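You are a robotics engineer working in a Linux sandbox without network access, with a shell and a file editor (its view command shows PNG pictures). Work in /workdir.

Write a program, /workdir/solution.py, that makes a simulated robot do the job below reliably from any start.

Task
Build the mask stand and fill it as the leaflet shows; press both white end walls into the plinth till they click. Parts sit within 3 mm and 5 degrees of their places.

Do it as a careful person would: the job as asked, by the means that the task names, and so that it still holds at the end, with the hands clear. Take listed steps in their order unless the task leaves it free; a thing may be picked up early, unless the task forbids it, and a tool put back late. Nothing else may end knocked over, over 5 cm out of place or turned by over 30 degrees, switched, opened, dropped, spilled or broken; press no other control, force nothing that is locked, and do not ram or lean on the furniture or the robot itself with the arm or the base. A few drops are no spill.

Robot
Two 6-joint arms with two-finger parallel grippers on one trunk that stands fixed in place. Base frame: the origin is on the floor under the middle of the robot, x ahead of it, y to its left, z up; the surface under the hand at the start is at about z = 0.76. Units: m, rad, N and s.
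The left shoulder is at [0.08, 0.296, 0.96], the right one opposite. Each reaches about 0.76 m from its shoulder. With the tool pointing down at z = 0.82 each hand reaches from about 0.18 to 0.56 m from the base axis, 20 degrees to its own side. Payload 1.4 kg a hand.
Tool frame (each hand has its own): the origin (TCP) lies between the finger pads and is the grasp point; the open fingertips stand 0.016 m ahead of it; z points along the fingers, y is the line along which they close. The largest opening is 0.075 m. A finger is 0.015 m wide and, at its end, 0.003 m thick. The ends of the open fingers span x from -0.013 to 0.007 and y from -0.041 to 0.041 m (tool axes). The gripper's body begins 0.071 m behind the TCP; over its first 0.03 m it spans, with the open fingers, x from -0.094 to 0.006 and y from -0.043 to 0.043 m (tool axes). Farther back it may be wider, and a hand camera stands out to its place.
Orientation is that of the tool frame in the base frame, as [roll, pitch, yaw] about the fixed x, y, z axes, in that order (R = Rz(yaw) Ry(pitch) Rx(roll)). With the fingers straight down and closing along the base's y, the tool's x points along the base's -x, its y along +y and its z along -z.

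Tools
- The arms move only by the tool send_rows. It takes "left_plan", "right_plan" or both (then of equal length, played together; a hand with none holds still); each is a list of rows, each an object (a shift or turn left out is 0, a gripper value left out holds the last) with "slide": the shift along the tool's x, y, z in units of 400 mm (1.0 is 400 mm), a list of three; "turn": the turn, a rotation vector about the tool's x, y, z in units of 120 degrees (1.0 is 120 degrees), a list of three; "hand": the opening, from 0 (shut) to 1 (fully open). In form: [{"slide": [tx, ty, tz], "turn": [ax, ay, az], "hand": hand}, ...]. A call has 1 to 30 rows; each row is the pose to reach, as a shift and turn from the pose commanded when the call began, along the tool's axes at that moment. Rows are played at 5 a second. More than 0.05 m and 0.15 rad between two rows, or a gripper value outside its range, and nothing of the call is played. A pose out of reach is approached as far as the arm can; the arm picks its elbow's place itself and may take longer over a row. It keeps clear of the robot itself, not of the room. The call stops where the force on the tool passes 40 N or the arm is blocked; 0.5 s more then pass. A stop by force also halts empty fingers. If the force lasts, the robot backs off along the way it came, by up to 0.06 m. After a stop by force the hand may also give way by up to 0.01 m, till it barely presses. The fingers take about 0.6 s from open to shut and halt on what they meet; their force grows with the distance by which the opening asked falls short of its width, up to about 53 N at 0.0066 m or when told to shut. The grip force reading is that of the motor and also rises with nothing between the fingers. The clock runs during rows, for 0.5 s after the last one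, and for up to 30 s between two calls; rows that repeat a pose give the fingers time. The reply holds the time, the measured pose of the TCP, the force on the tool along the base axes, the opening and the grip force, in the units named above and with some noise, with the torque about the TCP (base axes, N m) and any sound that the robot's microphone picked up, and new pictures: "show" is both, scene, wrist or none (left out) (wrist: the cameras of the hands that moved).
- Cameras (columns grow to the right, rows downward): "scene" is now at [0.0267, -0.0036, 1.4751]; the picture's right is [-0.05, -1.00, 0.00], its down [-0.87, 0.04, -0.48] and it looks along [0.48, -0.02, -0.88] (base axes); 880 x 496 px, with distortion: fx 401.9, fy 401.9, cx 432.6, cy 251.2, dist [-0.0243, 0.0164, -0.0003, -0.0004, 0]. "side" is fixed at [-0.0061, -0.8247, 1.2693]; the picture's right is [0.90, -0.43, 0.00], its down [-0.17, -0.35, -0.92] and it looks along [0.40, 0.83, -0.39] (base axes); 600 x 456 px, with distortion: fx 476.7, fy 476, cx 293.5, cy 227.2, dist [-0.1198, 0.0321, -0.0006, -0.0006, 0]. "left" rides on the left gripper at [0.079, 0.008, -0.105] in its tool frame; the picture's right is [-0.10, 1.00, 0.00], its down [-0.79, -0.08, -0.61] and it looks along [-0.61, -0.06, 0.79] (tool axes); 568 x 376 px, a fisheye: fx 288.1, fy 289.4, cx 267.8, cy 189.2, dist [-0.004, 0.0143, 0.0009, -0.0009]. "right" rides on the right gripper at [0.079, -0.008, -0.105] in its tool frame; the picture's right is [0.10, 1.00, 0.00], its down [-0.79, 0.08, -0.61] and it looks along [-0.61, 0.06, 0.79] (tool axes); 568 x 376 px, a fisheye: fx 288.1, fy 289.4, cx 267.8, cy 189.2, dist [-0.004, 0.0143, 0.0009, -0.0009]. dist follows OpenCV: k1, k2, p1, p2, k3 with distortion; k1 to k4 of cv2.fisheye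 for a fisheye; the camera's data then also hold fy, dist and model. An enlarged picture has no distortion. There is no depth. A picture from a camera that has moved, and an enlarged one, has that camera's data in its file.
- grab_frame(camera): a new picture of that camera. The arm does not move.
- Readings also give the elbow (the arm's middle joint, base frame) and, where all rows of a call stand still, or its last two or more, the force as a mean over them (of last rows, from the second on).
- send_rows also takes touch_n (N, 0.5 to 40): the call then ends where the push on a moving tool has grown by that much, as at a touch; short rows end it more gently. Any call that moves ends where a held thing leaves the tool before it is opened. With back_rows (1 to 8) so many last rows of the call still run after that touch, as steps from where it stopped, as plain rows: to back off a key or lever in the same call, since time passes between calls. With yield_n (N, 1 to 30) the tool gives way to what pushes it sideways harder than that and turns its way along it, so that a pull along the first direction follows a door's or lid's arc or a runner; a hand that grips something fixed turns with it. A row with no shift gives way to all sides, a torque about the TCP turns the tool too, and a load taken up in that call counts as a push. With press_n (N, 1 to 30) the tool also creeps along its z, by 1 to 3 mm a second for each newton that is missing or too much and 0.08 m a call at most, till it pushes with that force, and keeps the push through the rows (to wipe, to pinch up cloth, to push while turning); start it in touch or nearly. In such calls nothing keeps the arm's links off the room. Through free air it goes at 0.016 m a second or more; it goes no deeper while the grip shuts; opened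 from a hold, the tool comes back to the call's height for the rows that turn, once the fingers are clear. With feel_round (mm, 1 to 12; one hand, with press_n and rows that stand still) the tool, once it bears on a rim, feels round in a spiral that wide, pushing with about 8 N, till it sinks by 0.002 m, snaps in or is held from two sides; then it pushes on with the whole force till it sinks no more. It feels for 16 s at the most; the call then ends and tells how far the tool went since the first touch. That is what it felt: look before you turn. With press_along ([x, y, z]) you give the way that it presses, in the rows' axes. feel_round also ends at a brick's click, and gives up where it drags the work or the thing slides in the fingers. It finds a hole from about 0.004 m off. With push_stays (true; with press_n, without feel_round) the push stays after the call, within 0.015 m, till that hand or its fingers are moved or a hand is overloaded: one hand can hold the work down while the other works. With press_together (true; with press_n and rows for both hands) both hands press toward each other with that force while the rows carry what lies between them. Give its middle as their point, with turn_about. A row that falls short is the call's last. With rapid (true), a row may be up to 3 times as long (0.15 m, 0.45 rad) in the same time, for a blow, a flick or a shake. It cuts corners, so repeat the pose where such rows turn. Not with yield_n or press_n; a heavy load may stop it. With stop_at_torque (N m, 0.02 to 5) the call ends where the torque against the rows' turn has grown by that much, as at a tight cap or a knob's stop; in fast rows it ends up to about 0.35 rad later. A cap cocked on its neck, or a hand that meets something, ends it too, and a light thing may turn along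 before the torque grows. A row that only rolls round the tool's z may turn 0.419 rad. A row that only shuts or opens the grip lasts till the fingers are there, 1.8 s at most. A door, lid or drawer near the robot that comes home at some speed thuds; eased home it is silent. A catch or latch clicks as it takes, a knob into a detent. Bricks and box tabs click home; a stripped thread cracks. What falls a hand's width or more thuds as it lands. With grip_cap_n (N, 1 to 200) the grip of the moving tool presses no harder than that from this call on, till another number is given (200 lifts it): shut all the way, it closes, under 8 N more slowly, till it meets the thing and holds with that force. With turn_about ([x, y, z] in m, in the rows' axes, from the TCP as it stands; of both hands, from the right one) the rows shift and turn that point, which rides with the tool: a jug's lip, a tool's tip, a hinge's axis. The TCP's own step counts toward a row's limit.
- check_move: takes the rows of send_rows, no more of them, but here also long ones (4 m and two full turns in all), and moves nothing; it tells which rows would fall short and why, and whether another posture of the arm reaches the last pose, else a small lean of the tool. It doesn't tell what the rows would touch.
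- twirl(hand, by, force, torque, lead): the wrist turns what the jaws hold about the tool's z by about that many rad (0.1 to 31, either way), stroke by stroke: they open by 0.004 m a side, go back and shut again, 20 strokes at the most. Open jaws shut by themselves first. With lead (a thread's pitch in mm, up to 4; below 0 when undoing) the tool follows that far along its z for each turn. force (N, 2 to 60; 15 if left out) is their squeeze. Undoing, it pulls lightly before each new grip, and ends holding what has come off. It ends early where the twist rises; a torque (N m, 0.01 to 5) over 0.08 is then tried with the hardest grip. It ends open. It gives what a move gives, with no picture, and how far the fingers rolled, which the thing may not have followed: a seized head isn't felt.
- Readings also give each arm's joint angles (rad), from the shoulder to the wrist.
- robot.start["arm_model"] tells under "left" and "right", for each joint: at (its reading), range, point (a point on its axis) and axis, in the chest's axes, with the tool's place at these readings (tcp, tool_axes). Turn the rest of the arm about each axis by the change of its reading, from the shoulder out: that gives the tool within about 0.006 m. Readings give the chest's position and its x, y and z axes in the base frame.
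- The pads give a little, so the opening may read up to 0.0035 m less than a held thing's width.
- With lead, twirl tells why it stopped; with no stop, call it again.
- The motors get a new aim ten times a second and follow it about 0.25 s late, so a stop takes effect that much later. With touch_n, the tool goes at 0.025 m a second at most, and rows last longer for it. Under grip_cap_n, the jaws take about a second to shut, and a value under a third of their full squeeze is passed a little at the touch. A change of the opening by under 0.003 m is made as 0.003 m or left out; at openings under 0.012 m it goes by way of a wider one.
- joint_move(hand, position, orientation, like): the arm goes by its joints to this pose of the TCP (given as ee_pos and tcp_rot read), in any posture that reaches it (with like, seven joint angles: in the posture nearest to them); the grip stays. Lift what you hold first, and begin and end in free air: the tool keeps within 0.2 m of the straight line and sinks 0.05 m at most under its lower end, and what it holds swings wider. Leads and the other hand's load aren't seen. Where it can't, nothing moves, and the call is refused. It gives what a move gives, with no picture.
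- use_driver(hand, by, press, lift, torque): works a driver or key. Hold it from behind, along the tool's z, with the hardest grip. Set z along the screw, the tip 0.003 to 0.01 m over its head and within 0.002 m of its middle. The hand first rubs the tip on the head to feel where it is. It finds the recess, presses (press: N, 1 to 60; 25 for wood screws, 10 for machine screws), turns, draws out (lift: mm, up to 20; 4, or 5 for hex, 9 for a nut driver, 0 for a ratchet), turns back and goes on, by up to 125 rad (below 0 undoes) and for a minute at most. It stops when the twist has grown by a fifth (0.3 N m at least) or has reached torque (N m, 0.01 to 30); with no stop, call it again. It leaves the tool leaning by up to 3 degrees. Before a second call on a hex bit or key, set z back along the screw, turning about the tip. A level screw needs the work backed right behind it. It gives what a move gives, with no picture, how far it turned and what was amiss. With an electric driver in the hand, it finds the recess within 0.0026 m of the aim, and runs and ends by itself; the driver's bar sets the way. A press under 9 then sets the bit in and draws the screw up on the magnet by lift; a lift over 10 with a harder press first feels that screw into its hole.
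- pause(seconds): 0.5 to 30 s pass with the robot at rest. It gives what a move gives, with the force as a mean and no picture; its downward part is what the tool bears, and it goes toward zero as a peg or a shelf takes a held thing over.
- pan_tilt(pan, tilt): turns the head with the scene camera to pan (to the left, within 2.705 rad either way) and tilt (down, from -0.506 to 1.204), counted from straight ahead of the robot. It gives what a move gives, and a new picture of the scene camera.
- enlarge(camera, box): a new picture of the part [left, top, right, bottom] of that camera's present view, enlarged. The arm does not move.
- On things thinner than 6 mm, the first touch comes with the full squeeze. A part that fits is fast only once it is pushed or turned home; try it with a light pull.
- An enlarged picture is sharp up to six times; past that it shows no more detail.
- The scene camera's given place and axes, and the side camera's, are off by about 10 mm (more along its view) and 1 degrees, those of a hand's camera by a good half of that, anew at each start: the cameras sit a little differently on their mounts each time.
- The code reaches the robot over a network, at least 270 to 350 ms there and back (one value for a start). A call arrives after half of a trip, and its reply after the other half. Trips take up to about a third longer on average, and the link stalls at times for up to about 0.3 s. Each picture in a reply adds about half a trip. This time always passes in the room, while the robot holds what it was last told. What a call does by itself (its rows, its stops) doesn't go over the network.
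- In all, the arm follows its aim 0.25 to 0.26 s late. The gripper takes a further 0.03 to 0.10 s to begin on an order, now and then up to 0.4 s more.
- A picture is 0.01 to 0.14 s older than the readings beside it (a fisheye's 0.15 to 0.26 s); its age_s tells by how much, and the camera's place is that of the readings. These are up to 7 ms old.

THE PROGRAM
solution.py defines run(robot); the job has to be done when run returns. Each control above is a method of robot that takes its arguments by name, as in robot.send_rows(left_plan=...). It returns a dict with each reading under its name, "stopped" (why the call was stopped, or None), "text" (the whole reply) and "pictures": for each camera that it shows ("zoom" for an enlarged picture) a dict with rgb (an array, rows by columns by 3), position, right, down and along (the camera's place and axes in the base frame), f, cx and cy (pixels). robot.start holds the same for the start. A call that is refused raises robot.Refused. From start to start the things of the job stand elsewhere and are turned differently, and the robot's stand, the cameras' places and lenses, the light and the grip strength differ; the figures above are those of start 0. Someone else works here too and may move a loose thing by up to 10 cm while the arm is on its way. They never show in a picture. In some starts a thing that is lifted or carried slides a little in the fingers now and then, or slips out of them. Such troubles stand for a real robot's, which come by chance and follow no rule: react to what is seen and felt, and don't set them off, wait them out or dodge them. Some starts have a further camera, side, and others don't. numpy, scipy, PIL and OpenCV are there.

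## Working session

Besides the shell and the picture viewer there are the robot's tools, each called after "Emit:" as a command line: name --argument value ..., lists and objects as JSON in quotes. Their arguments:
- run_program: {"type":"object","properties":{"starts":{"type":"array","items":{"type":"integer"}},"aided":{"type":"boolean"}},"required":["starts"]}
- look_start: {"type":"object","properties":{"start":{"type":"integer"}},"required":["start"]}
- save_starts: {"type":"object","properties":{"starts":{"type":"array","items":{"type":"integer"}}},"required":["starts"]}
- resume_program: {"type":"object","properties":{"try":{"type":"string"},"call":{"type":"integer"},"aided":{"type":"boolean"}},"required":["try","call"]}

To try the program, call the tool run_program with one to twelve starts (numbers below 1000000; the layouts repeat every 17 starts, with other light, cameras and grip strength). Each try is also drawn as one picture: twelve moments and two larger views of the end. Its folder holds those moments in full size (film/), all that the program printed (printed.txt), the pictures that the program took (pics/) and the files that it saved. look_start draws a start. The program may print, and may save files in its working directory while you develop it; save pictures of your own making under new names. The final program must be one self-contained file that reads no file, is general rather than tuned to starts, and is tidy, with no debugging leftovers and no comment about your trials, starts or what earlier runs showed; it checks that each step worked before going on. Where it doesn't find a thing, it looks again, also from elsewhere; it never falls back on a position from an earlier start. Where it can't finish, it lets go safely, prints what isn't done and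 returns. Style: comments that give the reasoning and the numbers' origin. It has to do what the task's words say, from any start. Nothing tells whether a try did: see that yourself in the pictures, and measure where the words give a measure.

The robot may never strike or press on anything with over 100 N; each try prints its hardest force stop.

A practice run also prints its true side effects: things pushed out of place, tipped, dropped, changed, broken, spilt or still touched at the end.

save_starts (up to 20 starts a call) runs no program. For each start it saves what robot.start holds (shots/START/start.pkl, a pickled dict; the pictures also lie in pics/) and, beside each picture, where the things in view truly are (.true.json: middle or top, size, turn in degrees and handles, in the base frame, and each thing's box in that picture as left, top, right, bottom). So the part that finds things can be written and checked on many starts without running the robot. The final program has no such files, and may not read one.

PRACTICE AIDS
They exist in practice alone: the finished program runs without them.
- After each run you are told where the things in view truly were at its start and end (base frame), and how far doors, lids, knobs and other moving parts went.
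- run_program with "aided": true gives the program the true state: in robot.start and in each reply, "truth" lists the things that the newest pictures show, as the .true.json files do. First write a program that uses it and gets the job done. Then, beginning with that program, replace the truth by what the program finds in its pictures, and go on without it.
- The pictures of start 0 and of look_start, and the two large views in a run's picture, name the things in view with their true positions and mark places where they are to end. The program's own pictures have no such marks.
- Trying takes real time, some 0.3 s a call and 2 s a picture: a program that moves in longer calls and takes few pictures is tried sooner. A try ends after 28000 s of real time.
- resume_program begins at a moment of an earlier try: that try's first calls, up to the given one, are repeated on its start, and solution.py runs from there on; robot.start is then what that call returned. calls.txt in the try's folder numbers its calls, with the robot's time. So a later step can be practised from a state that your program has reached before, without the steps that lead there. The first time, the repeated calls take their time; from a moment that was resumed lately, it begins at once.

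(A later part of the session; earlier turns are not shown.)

```bash
cd /workdir; cat src/87_fingertips.py
```

```text
# --------------------------------------------- working with the fingertips

# The shut fingers in the tool's frame: they stand 2 mm further out than open
# ones, and are 5 mm thick together at their end and a third more for each
# millimetre behind it.
SHUT_FINGERS = np.vstack([FINGER_SIDE + 2 * MM * Z + np.outer(
    side * (2.5 * MM + (16 * MM - FINGER_SIDE[:, 2]) / 6), Y) for side in (-1, 1)])
TIP = np.array([1.5, 0, 18]) * MM
HARDEST_PRESS = 42  # N of lead; friction takes a tenth, and the robot stops at 40
LONGEST_LEAD = 0.128  # m; an aim that leads by more counts as a blocked arm


def shows(fit, thing, share=0.5):
    count, found = fit.support(thing)
    return count >= 25 and found >= share


def touching(turns, spot, normal, among=True):
    """Poses of the hand, so turned, that have their fingertips over a spot and
    just touch the plane through it. Only some points of the fingers may count."""
    heights = (SHUT_FINGERS - TIP) @ turns[:, :3, :3].transpose(0, 2, 1) @ normal
    hands = turns.copy()
    hands[:, :3, 3] = (spot - turns[:, :3, :3] @ TIP
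                       - np.outer(np.where(among, heights, 0).min(1), normal))
    return hands


def fingerings(bench, wall, arm):
    """Ways to press on a wall, the best first: their costs, how far each is
    off the wall's middle, and the hand's poses. Off the middle it takes up to
    twice the force, so the floor of the notch is the place for one hand."""
    ways = []
    for y, z, along, yaws in ((0, 120, 8, (0, 180)), (-28, 130, 15, range(0, 360, 45)),
                              (28, 130, 15, range(0, 360, 45))):
        leans = np.array(list(product(along * np.arange(-2, 3), range(-45, 46, 15), yaws)))
        hands = wall.T @ touching(np.array([spin(X, a) @ spin(Y, b) @ spin(Z, c) @ DOWN
                                            for a, b, c in leans * DEG]),
                                  np.array([0, y, z]) * MM, Z)
        obstacles = bench.obstacles(arm, [wall], parked=True)
        costs = (abs(y) / 10 + (leans[:, 0] / 1.5 / along) ** 2 + (leans[:, 1] / 25) ** 2
                 + sum(awkwardness(arm, at(z=z) @ hands, 0, obstacles) for z in (0.002, 0.03)))
        ways += [(cost, y, hand) for cost, hand in zip(costs, hands) if cost < np.inf]
    return sorted(ways, key=lambda way: way[0])


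def choose_fingers(bench, wall, both):
    """The hands that are to press, with their poses: the handiest one, or
    one on either side of the notch if both are asked for and have room."""
    ways = {arm: fingerings(bench, wall, arm) for arm in bench.arms}
    pairs = [pair for pair in product(*ways.values()) if both and pair[0][1] * pair[1][1] < 0]
    for pair in sorted(pairs, key=lambda pair: pair[0][0] + pair[1][0])[:3000]:
        hands = dict(zip(bench.arms, (hand for *_, hand in pair)))
        # Each has to get past the other on its way down.
        if bench.left.boxes([at(z=z) @ hands[bench.left] for z in (-0.02, 0, 0.02)], 0).clearance(
                bench.right.boxes(hands[bench.right], 0)).min() > 0.012:
            return hands
    best = [(found[0][0], arm, found[0][2]) for arm, found in ways.items() if found]
    if not best:
        raise Trouble(f"no hand can press on the {wall.name}")
    return dict([min(best, key=lambda way: way[0])[1:]])


def press_down(bench, arms, most):
    """Press straight down, harder each time, till a click is heard. Returns
    the force that it took. An outstretched arm is too soft for the full force."""
    rests = {arm: arm.q + arm.sag for arm in arms}
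    levers = {arm: arm.bend(-Z, apply(arm.hand, TIP))[0] for arm in arms}
    limits = {arm: min(most, LONGEST_LEAD / np.linalg.norm(arm.bend(Z, arm.hand[:3, 3])[1]))
              for arm in arms}
    forces, clicks = dict.fromkeys(arms, 0), bench.robot.heard["snap"]
    for step, arm in product(range(12, 48, 4), arms):
        if forces[arm] < limits[arm]:
            ramp = np.linspace(forces[arm], min(step, limits[arm]), 4)[[1, 2, 3, 3, 3]]
            forces[arm] = ramp[-1]
            with suppress(Trouble):  # the robot may stop a hard push by itself
                arm.play(rests[arm] + np.outer(ramp, levers[arm]))
            print("push", round(ramp[-1]), [a.reply and arm.reply[a.side + "_contact_force"] for a in arms])
        if bench.robot.heard["snap"] > clicks or arm.adrift:
            break
    for arm in arms:
        # Near its limit the arm may also give up its aim without a word.
        if arm.adrift or apart(arm.order, arm.read)[0] > 0.8 * LONGEST_LEAD:
            arm.regain()
        arm.play(np.array([rests[arm]] * 2))
    return sum(forces.values()) if bench.robot.heard["snap"] > clicks else None


def press_on(bench, wall, most, both):
    spots = {arm: inverse(wall.T) @ hand for arm, hand in choose_fingers(bench, wall, both).items()}
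    for arm in bench.arms:
        if len(spots) > 1 or arm not in spots:
            bench.park(arm)
    for arm, spot in spots.items():
        bench.travel(arm, at(z=0.025) @ wall.T @ spot, 0)
        bench.look(arm, [bench.plinth, wall], np.vstack([wall.corners, bench.plinth.corners]))
        # The fingers settle 6 mm over the wall's top, and creep down from there.
        hover = at(z=wall.shape.high[2] + 0.006 - apply(spot, TIP)[2]) @ wall.T @ spot
        for allowed in (0.7, 1.0, 1.3):
            arm.glide(hover, 0.005)
            if np.linalg.norm(gap(hover, arm.hand)[:2]) < allowed * MM:
                break
    for arm, spot in spots.items():
        arm.creep(arm.joints(line(arm.hand, at(z=-0.003) @ wall.T @ spot, 0.002, 0.01)))
        print("touch", arm.side, apply(spot, TIP) / MM, spot[:3, 2], gap(wall.T @ spot, arm.hand)[:3] / MM)
    resting = {arm: arm.hand for arm in spots}
    force = press_down(bench, list(spots), most if len(spots) == 1 else 28)
    wall.click_force = force or wall.click_force
    for arm, hand in resting.items():
        arm.creep(arm.joints(line(hand, at(z=0.025) @ hand, 0.005, 0.01)))
    print("again", wall.name, len(spots), force)


def click_walls(bench):
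    """See to it that both walls have clicked and stay so.

    A nudge at a wall's top can spring its catch. That is heard as a pop but
    can't be seen, so after a pop both walls are pressed again. One that is
    home stays silent, and is pressed harder only while a click is still owing.
    """
    robot, silent = bench.robot, bench.walls
    for attempt in range(6):
        if robot.latched >= 2 and robot.heard["pop"] == bench.pops:
            return
        for wall in silent:
            before = robot.latched
            most = HARDEST_PRESS if attempt else (wall.click_force or np.inf) + 8
            try:
                press_on(bench, wall, min(most, HARDEST_PRESS), both=attempt % 2)
            except Trouble as trouble:
                print("trouble", trouble)
                survey(bench)
            if robot.latched > before:
                silent = [other for other in silent if other is not wall]
            if attempt and robot.latched >= 2:
                break
        silent, bench.pops = silent or bench.walls, robot.heard["pop"]
    if robot.latched < 2:
        raise Trouble("the walls don't both click")


def lying(bench, part):
    """The board's far edge, the pose of a lying bundle as seen from there,
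    and the two lower corners of its foot, the nearer one first. Top and foot
    are alike, so the side towards the board is taken for the foot."""
    edge, middle = bench.board.T @ at(BOARD.high[0]), at(*part.shape.middle)
    T = max((inverse(edge) @ part.T @ middle @ flip @ inverse(middle)
             for flip in [at()] + [spin(axis, np.pi) for axis in (X, Y, Z)]),
            key=lambda T: T[0, 2] - T[2, 0] + T[0, 0] + T[2, 2])
    part.T = edge @ T
    corners = apply(T, part.shape.high * [[1, -1, 0], [1, 1, 0]])
    return edge, T, corners[np.argsort(corners[:, 0])]


def turned_about(point, axis, angle):
    return at(*point) @ spin(axis, angle) @ at(*-point)


# A stroke of the fingers: the spot on a bundle's side where they bear and that
# side's normal, the poses that the bundle goes through, and the force in each.
Stroke = namedtuple("Stroke", "spot normal poses forces")
CLAMP = 4  # N, several times its weight, keeps a bundle between edge and fingers


def shove(bench, part):
    """The stroke that lays a bundle square to the board's far edge and just
    beyond it. Where the leaflet leaves no room, it goes sideways instead."""
    edge, T, corners = lying(bench, part)
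    long, yaw = part.shape.high[1], heading(T[:3, 1]) - 90 * DEG
    # A bar that is pushed near one end turns about the far third of its length.
    pivot = np.array([0.3, 0.7]) @ corners
    ahead = max(0.008 - pivot[0], 0)
    goal = at(ahead) @ turned_about(pivot, Z, -yaw) @ T
    lever = long ** 2 / 3 * yaw / max(goal[0, 3] - T[0, 3], MM)
    spot, normal = np.clip(lever, 0.02 - long, long - 0.02) * Y, -Z
    leaflet = bench.leaflet
    if leaflet.T is not None and Boxes.riding(edge @ goal, part.shape.bounds).clearance(
            Boxes.riding(leaflet.T, LEAFLET.bounds))[0] < 0.003:
        sheet, own = (apply(inverse(edge), thing.corners)[:, 1] for thing in (leaflet, part))
        side = np.copysign(1, own.mean() - sheet.mean())  # the leaflet's nearer end
        far = min((side * sheet).max() + 0.012 - (side * own).min(), 0.09)
        goal = T @ at(y=side * far)
        spot, normal = part.shape.middle - side * long * Y, -side * Y
    poses = edge @ np.array([T] + line(T, goal, 0.003, 0.03))
    return Stroke(spot, normal, poses, np.zeros((len(poses), 3)))


def tip_up(bench, part):
    """The stroke that draws a bundle's foot square against the board's edge
    and tips it over that, to 75 degrees at first."""
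    edge, T, corners = lying(bench, part)
    rise, yaw = np.arcsin(T[2, 2]), heading(T[:3, 1]) - 90 * DEG
    slide = max(corners[0, 0] - BOARD_THICK * MM * np.tan(rise), 0)
    poses = [T] + line(T, at(-slide) @ T, 0.003, 1)
    poses += [turned_about(corners[0] - slide * X, Z, -angle) @ poses[-1]
              for angle in np.linspace(0, yaw, int(abs(yaw) / 0.02) + 2)[1:]]
    tipping = [spin(Y, -angle) @ poses[-1] for angle in np.linspace(0, 75 * DEG - rise, 30)]
    sizes = CLAMP * np.r_[np.zeros(len(poses)), np.linspace(0, 1, 5), np.ones(30)]
    poses = np.array(poses + tipping[:1] * 5 + tipping)
    spot = part.shape.high[2] * Z - MM * X
    towards = -unit((poses @ at(*spot))[:, :3, 3] * [1, 0, 1]) @ edge[:3, :3].T
    return Stroke(spot, Z, edge @ poses, sizes[:, None] * towards)


def next_stroke(bench, part):
    _, T, corners = lying(bench, part)
    print("lying", corners.ravel() / MM, T[:3, 2])
    on_board = corners[0, 0] < 0 and corners[0, 2] > -BOARD_THICK * MM / 2
    return shove if on_board or abs(T[0, 1]) > np.sin(16 * DEG) else tip_up


def stroking(part, stroke, T, turns):
    """The poses of the hand, so turned, while the bundle is in a pose."""
    turns = inverse(T) @ turns
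    beside = ((SHUT_FINGERS - TIP) @ turns[:, 0, :3].T).T + stroke.spot[0] > part.shape.low[0]
    return T @ touching(turns, stroke.spot, stroke.normal, beside)


def choose_stroker(bench, part, stroke):
    """The arm for a stroke, and how its hand is turned throughout. It has to
    lean forward to reach, but the less its fingers overhang the better. They
    may brush the leaflet, which is light enough to give way."""
    found, first = [], stroke.poses[0]
    body = np.vstack([HAND_BODY, HAND_CAMERA])
    for arm in bench.arms:
        bearing = heading(first[:3, 3] - arm.chain.shoulder)
        turns = np.array([spin(Z, bearing + swing * DEG) @ spin(Y, -tilt * DEG)
                          @ spin(Z, yaw * DEG) @ DOWN for swing, tilt, yaw in product(
                              range(-40, 41, 20), range(0, 61, 5), range(-90, 91, 30))])
        obstacles = bench.obstacles(arm, [part], parked=True)
        firm = bench.obstacles(arm, [part, bench.leaflet], parked=True)
        hands = stroking(part, stroke, first, turns)
        overhang = ((inverse(first) @ hands @ at(*TIP))[:, :3, 3] - stroke.spot) @ stroke.normal
        costs = (overhang / 0.007) ** 2 + awkwardness(arm, at(z=0.03) @ hands, 0, obstacles)
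        for T in stroke.poses[np.linspace(0, len(stroke.poses) - 1, 5).astype(int)]:
            can = np.isfinite(costs)
            if can.any():
                hands = stroking(part, stroke, T, turns[can])
                room = Boxes.riding(hands, body).clearance(Boxes.riding(T, part.shape.bounds))
                costs[can] += np.where(room > 0.006, (
                    awkwardness(arm, hands, 0, firm, -MM, 0.02)
                    + awkwardness(arm, hands, 0, obstacles, -0.012, 0.02)) / 4, np.inf)
        found.append((costs.min(), arm, turns[costs.argmin()]))
    cost, arm, turn = min(found, key=lambda way: way[0])
    print("stroker", arm.side, "%.1f" % cost, turn[:3, 2], turn[:3, 0])
    if cost == np.inf:
        raise Trouble(f"no hand can get at the lying {part.name}")
    return arm, turn[None]


def size_up(bench, arm, part):
    """Fit a bundle that is being tipped, and may be ten degrees off."""
    views = [bench.hand_view(arm), bench.head_view(part.corners, 30)]
    hand = Prior(arm.camera, arm.camera.T, 2, 0.5)
    for deg, tries in ((7, 300), (2, 60)):
        fit = Fit(views, bench.things, bench.things, [part, arm.camera],
                  [hand, Prior(part, part.T, 2, (0.5, deg, 1))], tries)
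    print("sized", "%d %.2f" % fit.support(part))
    return shows(fit, part, 0.65)


def set_upright(bench, arm, part, aim):
    """Go on tipping by sight, from the joints' present aim. The bundle will
    stand up to 13 mm over the edge. It falls back from 4 degrees outward, and
    also on the rebound from 1 degree inward; so it is left a degree short."""
    for _ in range(5):
        if not size_up(bench, arm, part):
            return
        edge, T, corners = lying(bench, part)
        short = np.arctan2(T[0, 2], T[2, 2]) - DEG
        tip = apply(inverse(edge) @ arm.hand, TIP)
        print("short", round(short / DEG, 1), corners.ravel() / MM, apply(inverse(T), tip) / MM)
        if not 1.5 * DEG < abs(short) < 45 * DEG:
            return
        short *= 0.85  # it goes easier towards the end
        turns = [spin(Y, -angle) for angle in np.linspace(0, short, int(abs(short) / 0.03) + 3)]
        q = arm.joints([shifted(arm.hand, edge[:3, :3] @ (apply(R, tip) - tip)) for R in turns])
        arm.creep(aim + q - q[0], aim)
        aim, part.T = aim + q[-1] - q[0], edge @ turns[-1] @ T


def make_stroke(bench, part):
    kind = next_stroke(bench, part)
    arm, turn = choose_stroker(bench, part, kind(bench, part))

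    def ready():
        """The stroke as things now stand, and a pose 4 mm short of its start."""
        stroke = kind(bench, part)
        start = stroking(part, stroke, part.T, turn)[0]
        return stroke, shifted(start, 0.004 * part.T[:3, :3] @ stroke.normal)

    bench.park(bench.other(arm))
    bench.travel(arm, way_out(arm, ready()[1], 0, bench.obstacles(arm), 0.045), 0)
    if not shows(bench.look(arm, [part], part.corners), part):
        raise Trouble(f"the {part.name} is not where it was")
    if next_stroke(bench, part) is not kind:
        return
    stroke, start = ready()
    for allowed in (1.5, 2, 3):
        arm.follow(arm.joints(line(arm.hand, start, 0.005, 0.02)))
        print("start", gap(start, arm.hand)[:3] / MM)
        if apart(arm.hand, start)[0] < allowed * MM:
            break
    hands = np.vstack([stroking(part, stroke, T, turn) for T in stroke.poses])
    q = arm.joints(hands) + arm.bend(stroke.forces, apply(arm.hand, TIP))[0]
    arm.creep(q)
    print("end", gap(hands[-1], arm.hand)[:3] / MM)
    part.T = stroke.poses[-1]
    # Fingers that have slipped off have sprung away by their lead.
    if kind is tip_up and apart(hands[-1], arm.hand)[0] < 0.018:
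        set_upright(bench, arm, part, q[-1])
    clear = shifted(arm.hand, 0.01 * part.T[:3, :3] @ stroke.normal)
    arm.creep(arm.joints([arm.hand] * 2 + line(arm.hand, clear, 0.001, 1)))
    arm.creep(arm.joints(line(clear, way_out(arm, clear, 0, bench.obstacles(arm), 0.035), 0.005, 1)))
    part.T = None
    survey(bench)
    identify(bench, bench.leaflet, bench.head_view())


def stand_up(bench, part):
    """A bundle that lies flat is too big for the fingers. It is stood up
    against the 10 mm step at the board's far edge."""
    for _ in range(6):
        if part.T is not None and part.T[2, 2] < 0.7:
            make_stroke(bench, part)
    if part.T is None or part.T[2, 2] < 0.7:
        raise Trouble(f"the {part.name} does not stand up")
```

```bash
cd /workdir; cat src/90_steps.py src/99_run.py
```

```text
# -------------------------------------------------------- taking and fitting

GENTLE_GRIP = 20  # N: neither crushes a bundle nor bends a panel edge to edge
TOLERANCE = 3 * MM  # as the task gives it


def reach_for(bench, arm, part, closing, opening):
    """Bring the open fingers round a part, correcting by the hand's camera."""
    bench.travel(arm, way_out(arm, part.T @ closing, opening, bench.obstacles(arm), 0.065),
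                 opening)
    if not shows(bench.look(arm, [part], part.corners), part):
        raise Trouble(f"the {part.name} is not where it was")
    # A part that lies flat is felt for with the fingertips on the floor.
    flat = abs(part.T[2, 0]) > 0.7 and not bench.holder(part)
    above = at(z=(part.shape.size[0] + 0.004) * flat)
    arm.glide(above @ part.T @ closing, 0.008)
    bench.look(arm, [part])
    for allowed in (0.6, 0.8, 1.2) if flat else (1.5,):
        if apart(arm.hand, above @ part.T @ closing)[0] > allowed * MM:
            arm.glide(above @ part.T @ closing)
    aim = at(z=-0.002) @ part.T @ closing
    for _ in range(3 * flat):
        arm.follow(arm.joints(line(arm.hand, aim, 0.002, 0.01)), tremor=1.5, free=False)
        short = gap(part.T @ closing, arm.hand)[2]
        print("floor", gap(part.T @ closing, arm.hand)[:3] / MM)
        if short < MM:
            break
        aim = at(z=-min(short, 0.005)) @ aim


def shut_on(bench, arm, part):
    """Shut the fingers on a part and make sure that they hold it."""
    gentle = part in bench.bundles or part in bench.panels and arm.width > 0.01
    arm.set_opening(0, grip_cap_n=GENTLE_GRIP if gentle else 200)
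    arm.note(bench.robot.call("pause", seconds=0.8))
    if not arm.holds():
        raise Trouble(f"the fingers missed the {part.name}")
    arm.load, part.T = part, arm.hand @ inverse(arm.grip)


def close_on(bench, arm, part, grips, hold, closing):
    """Take a grip. The pads bring the part into their plane; within that, it
    stays as it was met."""
    off = gap(at(), inverse(part.T @ closing) @ arm.hand) * [1, 0, 1, 0, 1, 0]
    arm.width, arm.play_room = grips.width, grips.play
    arm.grip = hold @ nudged(at(), off)
    shut_on(bench, arm, part)


def look_at_load(bench, arm):
    if not any(shows(bench.look(arm, overhead=arm.load.corners, loose=loose), arm.load, 0.6)
               for loose in (2, 8)):
        raise Trouble(f"the {arm.load.name} can't be seen in the hand")


def take(bench, part, arm, grips, hold, lean):
    closing = leaning(hold, lean)
    bench.park(bench.other(arm))
    opening = roomiest_opening(at(z=0.012 * (part.T[2, 2] < 0.7)) @ part.T @ closing,
                               grips.width + 0.03 * abs(lean * DEG),
                               bench.obstacles(arm, [part]), grips.play)
    reach_for(bench, arm, part, closing, opening)
    part.origin = part.T
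    close_on(bench, arm, part, grips, hold, closing)
    if not bench.on_plinth(part):
        # 30 mm clears the 16 mm blocks that parts stand between.
        arm.glide(shifted(arm.hand, 0.03 * Z), 0.005, tremor=1.5)
    look_at_load(bench, arm)
    if apart(arm.grip, hold)[0] > 0.009:
        set_down(bench, arm)
        raise Trouble(f"the {part.name} slid in the fingers")


def open_up(bench, arm):
    part, arm.load = arm.load, None
    arm.set_opening(roomiest_opening(arm.hand, arm.width, bench.obstacles(arm, [part]),
                                     arm.play_room))


def let_go(bench, arm):
    if arm.load:
        open_up(bench, arm)
    away = way_out(arm, arm.hand, arm.opening, bench.obstacles(arm), 0.06)
    arm.creep(arm.joints(line(arm.hand, away, 0.006, 0.02)))


def set_down(bench, arm):
    """Lower the held part onto the spot that it was taken from, and let go."""
    arm.glide(at(z=-0.002) @ arm.load.origin @ arm.grip, 0.004, tremor=1.5, free=False)
    let_go(bench, arm)


def hand_over(bench, plan, giver, hold, meeting):
    part, taker = giver.load, bench.other(giver)
    lift_clear(bench, giver)
    print("handover", giver.side, meeting[:3, 3], meeting[:3, 2], hold[:3, 3] / MM)
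    bench.park(taker)
    bench.travel(giver, meeting @ giver.grip)
    look_at_load(bench, giver)
    reach_for(bench, taker, part, hold, plan.fine.width + 2 * plan.fine.play)
    close_on(bench, taker, part, plan.fine, hold, hold)
    let_go(bench, giver)
    bench.park(giver)
    look_at_load(bench, taker)


def foot_of(part, goal):
    """Where the two ends of a part's foot are, less where they should be."""
    ends = np.outer([-1, 1], Y) * part.shape.high[1]
    return apply(inverse(goal) @ part.T, ends) - ends


def look_at_stand(bench, arm, loose=1):
    """See the held part and the stand together. Tells whether both showed."""
    points = np.vstack([arm.load.corners, bench.plinth.corners])
    for loose in (loose, 4):
        fit = bench.look(arm, [bench.plinth], points, loose)
        if shows(fit, arm.load) and shows(fit, bench.plinth):
            return True
    return False


def bring(bench, arm, way, touching=False):
    """Move the held part through poses that are given in the plinth's frame.
    The catch of a wall springs at a nudge of 1 N, so walls are touched softly."""
    hands = [arm.hand]
    for T in way:
        hands += line(hands[-1], bench.plinth.T @ T @ arm.grip, 0.002, 0.01)
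    # On these short ways the elbow may be a little straighter than elsewhere.
    if arm.spare(hands).min() < -0.12:
        raise Trouble(f"the {arm.side} arm can't reach that far")
    if touching and arm.load not in bench.walls:
        arm.creep(arm.joints(hands[1:]))
    else:
        arm.follow(arm.joints(hands[1:]), tremor=1.5, free=not touching)


def line_up(bench, arm, T):
    """Hover with the part's foot as near to a pose as friction allows: each
    settling lands within about a millimetre, so try a few."""
    for allowed in (0.4, 0.5, 0.6, 0.8, 1.0):
        bring(bench, arm, [T])
        miss = foot_of(arm.load, bench.plinth.T @ T)
        if abs(miss * [1, 0.6, 0]).max() < allowed * MM:
            break


def lift_clear(bench, arm):
    """If the held part is in the stand, draw it straight up and out."""
    part = arm.load
    now = inverse(bench.plinth.T) @ part.T
    rise = part.place[2, 3] + part.entry + 0.015 - now[2, 3]
    if bench.on_plinth(part) and rise > 0:
        bring(bench, arm, [at(z=rise) @ now], touching=True)


def enter(bench, arm):
    """Carry the held part to the stand and get its foot into the opening.

    A slot has only 0.5 mm of play. So a wall goes in with its nearer corner
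    first and 6 mm short of the slot's end. That corner is swept across the
    slot till it drops in, slides up to the end, and the wall is set upright.
    """
    part, end = arm.load, 0
    if part in bench.walls:
        along = (bench.plinth.T @ part.place)[:3, 1]
        end = -np.sign(along @ (bench.plinth.T[:3, 3] - arm.chain.shoulder))
    corner = at(y=end * part.shape.high[1])

    def lowered(depth, across=0, short=6, tilt=6):
        return (part.place @ at(across * MM, -end * short * MM, part.mouth - depth * MM)
                @ corner @ spin(X, -end * tilt * DEG) @ inverse(corner))

    def foot():
        return foot_of(part, bench.plinth.T @ lowered(0, 0, 0, 0))

    def look(loose=1):
        if not look_at_stand(bench, arm, loose):
            raise Trouble(f"the {part.name} and the plinth can't both be seen")

    lift_clear(bench, arm)
    bench.travel(arm, bench.plinth.T @ at(z=part.entry + 0.02) @ part.place @ arm.grip)
    look(loose=3)
    # The straighter the elbow, the more the hand's height scatters.
    hover = np.interp(arm.q[2], (0.6, 1.5), (7, 3))
    dip = [lowered(-hover), lowered(hover + 3)]
    if end:
        # A corner that bears on the plinth skids the way that the arm yields;
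        # friction holds back about 40 % of that.
        yields = arm.bend(Z, (part.T @ corner)[:3, 3])[1]
        skid = 0.6 * yields @ part.T[:3, 0] / yields[2]
        side = np.copysign(1.5, skid)
        dip = [lowered(-hover, -side), lowered(2, -side - 2 * skid),
               lowered(10, 2 * side - 10 * skid)]
        print("skid", round(skid, 2), round(hover))
    bring(bench, arm, [at(z=part.entry - part.mouth + 0.002) @ dip[0]])
    # Should the pictures mislead, later attempts aim a little to each side.
    for aside in ((0, 0), (0, 0), (0, 0), (1, 0), (-1, 0), (0, 1), (0, -1), (2, 0), (-2, 0)):
        way = np.array(dip) @ at(*np.array(aside) * MM)
        look()
        line_up(bench, arm, way[0])
        bring(bench, arm, way[1:], touching=True)
        print("dip", foot().ravel() / MM)
        if foot()[:, 2].min() < -0.002:
            # The arm is soft, so it may have to aim well past the slot's end.
            for past in (3, 7, 11):
                if end * foot()[:, 1].mean() < -MM:
                    bring(bench, arm, [lowered(10, short=-past)], touching=True)
            bring(bench, arm, [lowered(10, 0, -3, 0), lowered(10, 0, 0, 0)], touching=True)
            look()
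            print("in", foot().ravel() / MM)
            if foot()[:, 2].max() < -0.003:
                return
        bring(bench, arm, [at(z=0.003) @ dip[0]], touching=True)
    raise Trouble(f"the {part.name} does not go in")


def descend(bench, arm):
    """Lower the held part in stages, so that a jam or a slide in the fingers
    is noticed before the soft arm pushes hard. The hand trails its aim on the
    way down, so each stage aims lower by what the last one fell short."""
    part, lag = arm.load, 0.0
    # Walls are pressed the last bit of the way; bundles are first centred.
    end = at(z=part.drop + 3 * MM * (part in bench.walls + bench.bundles)) @ part.place

    def height():
        return foot_of(part, bench.plinth.T @ end)[:, 2].mean()

    for _ in range(12):
        if height() < 2 * MM + lag / 3:
            return
        aim = max(height() - 0.028, 0) - lag
        bring(bench, arm, [at(z=aim) @ end], touching=True)
        lag = max(height() - aim, 0)
        look_at_stand(bench, arm)
        print("stage", round(aim / MM), round(lag / MM, 1), foot_of(part, bench.plinth.T @ part.place).ravel() / MM)
        if lag > 0.014:
            break
    if height() > 7 * MM:
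        raise Trouble(f"the {part.name} jams")


def misfit(bench, part, views):
    """Fit a part that rests in the stand. Tells how far its middle is off its
    place and how it is turned, in the plinth's axes; None if it doesn't show."""
    cameras = [view.camera for view in views if view.camera is not bench.head]
    priors = [Prior(camera, camera.T, 1, 0.3) for camera in cameras]
    # A bundle stands flat on the plinth; the rest sit in close fits.
    freedom = np.array([(1, 1, 0.1), (0.1, 0.1, 0.5)] if part in bench.bundles
                       else [(0.4, 0.4, 1), (0.5, 0.2, 0.2)])
    for spread in (3 * freedom, 8 * freedom, [8, 4]):
        part.T = bench.plinth.T @ part.place
        fit = Fit(views, bench.things, bench.things, cameras + [bench.plinth, part],
                  priors + [bench.prior(bench.plinth, 0.5),
                            Prior(part, part.place, *spread, bench.plinth)], 100)
        print("seat", part.name, "%d %.2f" % fit.support(part), gap(part.place, inverse(bench.plinth.T) @ part.T) / np.repeat([MM, DEG], 3))
        if shows(fit, part, 0.6):
            middle = at(*part.shape.middle)
            return gap(part.place @ middle, inverse(bench.plinth.T) @ part.T @ middle)
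    return None


def within(miss, far, turned):
    return np.linalg.norm(miss[:3]) < far and np.linalg.norm(miss[3:]) < turned


def centre(bench, arm):
    """A bundle has play all round, so only the hand can put it right. It may
    rock as it is let go, so it is measured with the fingers open. If it is
    off, it is lifted by 2 mm, where nothing drags on it, and moved."""
    part, aim = arm.load, arm.load.place
    for allowed in (1.0, 1.0, 1.3, 1.3, 1.6, np.inf):
        line_up(bench, arm, at(z=0.002) @ aim)
        bring(bench, arm, [at(z=-0.004) @ aim], touching=True)
        open_up(bench, arm)
        miss = misfit(bench, part, [bench.stand_view(part)])
        if miss is None or within(miss, allowed * MM, 2 * allowed * DEG):
            return
        # Part of each miss is chance, so only 70 % of it is made up for.
        aim = nudged(aim, -0.7 * miss * [1, 1, 0, 0, 0, 1])
        shut_on(bench, arm, part)


def check_seat(bench, arm, part, allowed):
    """Measure from two sides how a part sits that has just been let go. If
    it is off by more than allowed, it counts as loose again."""
    near = bench.hand_view(arm)
    bench.locate_hand(arm, near)
    bench.park(arm)
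    miss = misfit(bench, part, [near, bench.stand_view(part)])
    if miss is None or not within(miss, allowed, 3.5 * DEG):
        part.ride_on(None)
        raise Trouble(f"the {part.name} does not sit in its place")
    if part not in bench.bundles:
        part.local = part.place  # close fits are truer than the pictures


def get_hold(bench, part, failures):
    """Have the part in a hand that can place it. A grip in which it has
    failed twice is changed, if the other hand can take over."""
    plan = Plan(bench, part, failures)
    arm = bench.holder(part)
    if arm and failures >= 2 and (meeting := plan.meeting(arm)):
        hand_over(bench, plan, arm, *meeting)
    if not arm:
        if bench.on_plinth(part):
            plan.places = [(place, drop) for place, drop in plan.places if not part.either_way
                           or (bench.plinth.T @ place)[:3, 0] @ part.T[:3, 0] > 0]
        take(bench, part, *plan.first_grip())
    for _ in range(3):
        arm = bench.holder(part)
        # The true grip is a little off the planned one, so be more lenient now.
        costs = plan.placing(arm, arm.grip[None], least_gap=-MM, margin=0.03)
        if costs.min() < np.inf and arm.width == plan.fine.width:
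            part.place, part.drop = plan.places[costs.argmin()]
            print("drop", part.drop)
            return arm
        if not (meeting := plan.meeting(arm)):
            break
        hand_over(bench, plan, arm, *meeting)
    raise Trouble(f"no hand gets a good grip on the {part.name}")


def install(bench, part, failures):
    if part in bench.bundles and not bench.holder(part):
        stand_up(bench, part)
    arm = get_hold(bench, part, failures)
    if (abs(foot_of(part, bench.plinth.T @ part.place)) > (0.008, 0.02, part.mouth - 0.003)).any():
        enter(bench, arm)
    descend(bench, arm)
    # The pictures measure to about a millimetre, so first leave that in hand.
    allowed = TOLERANCE - MM * (failures < 2)
    if part in bench.walls:
        # It is left standing on its catch, up to 3 mm high, to be pressed later.
        allowed += 3 * MM
    elif part in bench.bundles:
        centre(bench, arm)
    part.ride_on(bench.plinth)
    part.local = part.place
    let_go(bench, arm)
    check_seat(bench, arm, part, allowed)


# ------------------------------------------------------------------ the job

ATTEMPTS = 6  # for each part


def recover(bench):
    """After a mishap: note what has left a hand, and free the fingers."""
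    for arm in bench.arms:
        arm.note(bench.robot.call("pause", seconds=1.0))
        if arm.adrift:
            arm.regain()
        if arm.load and not arm.holds():
            arm.load.T, arm.load = None, None
        if not arm.load:
            arm.set_opening(min(arm.opening + 0.012, arm.WIDEST))
        elif bench.plinth.T is not None:
            with suppress(Trouble):
                lift_clear(bench, arm)


def build(bench):
    get_ready(bench)
    for step in bench.steps:
        failures = Counter()
        while todo := [part for part in step if not part.carrier]:
            # Within a step the order is free: a difficult part waits its turn.
            part = min(todo, key=lambda part: (not bench.holder(part), failures[part]))
            try:
                survey(bench)
                if part.T is None or bench.plinth.T is None:
                    raise Trouble(f"the {part.name} or the plinth is not to be seen")
                install(bench, part, failures[part])
            except Trouble as trouble:
                print("trouble", trouble)
                failures[part] += 1
                recover(bench)
                if failures[part] == ATTEMPTS:
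                    raise
        click_walls(bench)


def run(robot):
    bench = Bench(robot)
    try:
        build(bench)
    except (Trouble, robot.Refused) as trouble:
        print(f"Not finished: {trouble}.")
    for arm in bench.arms:
        with suppress(Trouble, robot.Refused):
            if arm.load:
                bench.travel(arm, at(z=0.025) @ arm.load.origin @ arm.grip)
                set_down(bench, arm)
        with suppress(Trouble, robot.Refused):
            bench.park(arm)
    for part in bench.parts:
        if not part.carrier:
            print(f"Not done: the {part.name} is not in its place.")
    if bench.robot.latched < 2:
        print("Not done: not both walls were heard to click and stay so.")
```

```bash
cd /workdir/dev; cat ed.py; cat flow.py; cat shim.py | head -80; cat t32.py; cat ev.sh; cat build.py
```

```text
def sub(path, old, new, count=1):
    path='/workdir/src/'+path; s=open(path).read()
    assert old in s, (path, old[:60])
    open(path,'w').write(s.replace(old,new,count))
def between(path,a,b,new):
    path='/workdir/src/'+path; s=open(path).read(); i=s.index(a); j=s.index(b,i) if b else len(s)
    open(path,'w').write(s[:i]+new+s[j:])
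import sys; sys.path.insert(0,'/workdir/dev')
import shim; from shim import *
def run(robot): full(robot)
"""Development harness: recorder, checkpoints, overlays."""
import sys; sys.path.insert(0,'/workdir/dev')
import lib; lib.load()
from lib import *
import layouts
np.set_printoptions(precision=2,suppress=True,linewidth=200)
class Rec:
    def __init__(s,robot,n=0): s._r=robot; s.start=robot.start; s.Refused=robot.Refused; s.n=n; s.last=robot.start; s.truth=None
    def __getattr__(s,name):
        if name.startswith('_'): raise AttributeError(name)
        def f(**kw):
            s.n+=1; r=getattr(s._r,name)(**kw); s.last=r if 'time' in r else s.last
            if r.get('truth'): s.truth=r['truth']
            for l in r['text'].split('\n'):
                if any(w in l.lower() for w in('sound','click','thud','stopped','slid','heard')): print(f'  [{s.n}] {l[:200]}')
            return r
        return f
class P(pickle.Pickler):
    def persistent_id(s,o): return 'robot' if isinstance(o,Rec) else None
def save(bench,name):
    with open(f'cp_{name}.pkl','wb') as f: P(f).dump((bench,bench.robot.controls.n))
    print('checkpoint',name,'call',bench.robot.controls.n)
def restore(path,rec):
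    class U(pickle.Unpickler):
        def persistent_load(s,i): return rec
    b,n=U(open(path,'rb')).load()
    if rec is not None: rec.n=n
    for t in [b.board,b.blocks,b.plinth,b.leaflet]+b.parts:
        w=t.name.split(); t.shape={'board':BOARD,'blocks':BLOCKS,'plinth':PLINTH,'leaflet':LEAFLET,'wall':WALL,'rail':RAIL,'panel':PANELS.get(w[0]),'bundle':BUNDLES.get(w[0])}[w[-1]]
    return b
def fmt(g): return '[%s | %s]'%(' '.join('%.1f'%x for x in g[:3]/MM),' '.join('%.1f'%x for x in g[3:]/DEG))
def overlay(fit,name):
    ims=[]
    for v in dict.fromkeys(m.view for m in fit.marks):
        im=np.ascontiguousarray(v.rgb.astype(np.uint8))
        for m,s in zip(fit.marks,fit.sure):
            if m.view is v:
                for p,k in zip(m.pixels,s): cv2.circle(im,tuple((p*16).astype(int)),13,(0,255,0) if k>.4 else (255,0,0),-1,cv2.LINE_AA,4)
        ims.append(im)
    if ims:
        h=max(i.shape[0] for i in ims); Image.fromarray(np.hstack([np.pad(i,((0,h-i.shape[0]),(0,0),(0,0))) for i in ims])).save(name+'.jpg',quality=88)
_look=Bench.look
def look(self,arm,*a,**k):
    before=arm.hand; g0=arm.grip; t=time.process_time(); fit=_look(self,arm,*a,**k); n=self.robot.controls.n
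    overlay(fit,'o%03d'%n)
    sup=' '.join('%s:%d/%.2f'%(b.name.replace(' ','')[:7],*fit.support(b)) for b in fit.free if b.shape is not None)
    extra=''
    if arm.load and fit.H is not None:
        i=6*fit.free.index(arm.load); extra=' grip'+fmt(gap(g0,arm.grip))+' sd'+fmt(np.sqrt(np.diag(np.linalg.inv(fit.H)))[i:i+6])
    print(f'  [{n}] look {arm.side[0]} d{fmt(gap(before,arm.hand))} all:%d/%.2f'%fit.support(),sup,extra,'%.1fs'%(time.process_time()-t))
    return fit
Bench.look=look
_shows=lib.shows
def shows(fit,thing,*a):
    if sys._getframe(1).f_code.co_name=='size_up': overlay(fit,'u%03d'%sys._getframe(1).f_locals['bench'].robot.controls.n)
    return _shows(fit,thing,*a)
lib.shows=shows
def traced(name):
    real=getattr(Arm,name)
    def f(self,q,*a,**k):
        q0=self.q.copy()
        try: return real(self,q,*a,**k)
        finally:
            e=gap(self.chain.forward(q[-1])[0],self.chain.forward(self.q)[0])
            with open('trace.txt','a') as t: print(self.robot.controls.n,self.side[0],name[0]+('' if k.get('free',True) else '!'),'q',self.q,'move',((q[-1]-q0)*1e3).round().astype(int),'err',((self.q-q[-1])*1e3).round().astype(int),'sag',(self.sag*1e3).round().astype(int),fmt(e),('foot '+fmt(np.r_[self.load.T[:3,3]*1,0,0,0])) if self.load else '',file=t)
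    setattr(Arm,name,f)
traced('follow'); traced('creep')
def from_truth(b,start):
    L=layouts.layout(start%17)
    b.board.T=L['board']; b.blocks.local=np.eye(4); b.plinth.T=L['plinth']; b.walls[0].T=L['wall 1']; b.walls[1].T=L['wall 2']; b.rail.T=L['rail']
    for p in b.panels+b.bundles: p.T=L[p.name]
    b.leaflet.T=L['board']@at(*{0:(.255,-.06),5:(.245,-.02),12:(.245,-.04),13:(.25,.013),15:(.24,-.036),16:(.25,-.08)}.get(start%17,(.25,-.06)),-.0105)@spin(Y,LEAFLET_LEAN)
def start_no(): return int(os.getcwd().split('start')[-1].split('_')[0])
def boot(robot):
    robot=Rec(robot); b=Bench(robot); from_truth(b,start_no()); b.leaflet.T=None
    for a in b.arms: b.park(a)
    v=b.head_view(apply(b.board.T,[[-.16,-.36,0],[-.16,.36,0],[.3,.4,.1],[.3,-.4,0]]))
    Fit([v],b.things,b.things,[b.head],[Prior(b.head,b.head.T,10,1)],200); f=Fit([v],b.things,b.things,[b.head],[Prior(b.head,b.head.T,2,.3)],50); overlay(f,'head')
    for a,y in ((b.left,.08),(b.right,-.1)):
        H=shifted(b.plinth.T@spin(Y,-25*DEG)@DOWN,[-.08,y,.19]); b.travel(a,H,.075)
from t12 import *
for i in map(int,sys.argv[1:]):
    b=mk(i)
    for w in b.walls: w.T=b.plinth.T@w.place
    for w in b.walls:
        t=time.time(); h=choose_fingers(b,w,True); s=''
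        for a,H in h.items():
            a.q=a.calibration.solve(H)[0][0]
            s+=' %s y%.0f z%s cap %.0f'%(a.side,apply(inverse(w.T)@H,TIP)[1]/MM,H[:3,2],LONGEST_LEAD/np.linalg.norm(a.bend(Z,a.hand[:3,3])[1]))
        print(i,w.name,s,'%.1fs'%(time.time()-t))
#!/bin/bash
# events of a run, on one line
for r in "$@"; do echo "--- $r"; grep -v "^[0-9]\|\] look\|^cand\|checkpoint\|^touch\|^push" /workdir/runs/$r/log.txt | python3 -c "
import sys,re
o=[]
for l in sys.stdin:
    l=' '.join(l.split())
    v=[float(x) for x in re.findall(r'-?\d[\d.]*',l)]
    if l.startswith(('dip','in ')): l='%s%.0f'%(l[0],min(v[2],v[5]) if l[0]=='d' else max(v[2],v[5]))
    if l.startswith('stage'): l='s%.0f/%.0f'%((v[4]+v[7])/2,v[1])
    if l=='drop 0': continue
    if l.startswith('seat'): l='S(%.2f: %.1f %.1f %.1f|%.1f)'%(*v[1:5],max(map(abs,v[5:])))
    l=l.replace('heard: ','').replace('; the commanded pose is now the measured one','').replace('== t=','\n ').replace(\"'\",'')
    if 'trouble' in l and 'was stopped' in l: continue
    o.append(l)
print(' '.join(o))" | cut -c1-${W:-400}; done
"""python3 dev/build.py [out]: one file from src; lines that are bare debug prints are dropped"""
import glob,re,sys
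s=''.join(open(f).read() for f in sorted(glob.glob('/workdir/src/*.py')))
s=re.sub(r'(?m)^ *print\("[a-z]+", .*\n','',s)
open(sys.argv[1] if len(sys.argv)>1 else '/workdir/solution.py','w').write(s)
print(len(s.split('\n')),'lines')
```

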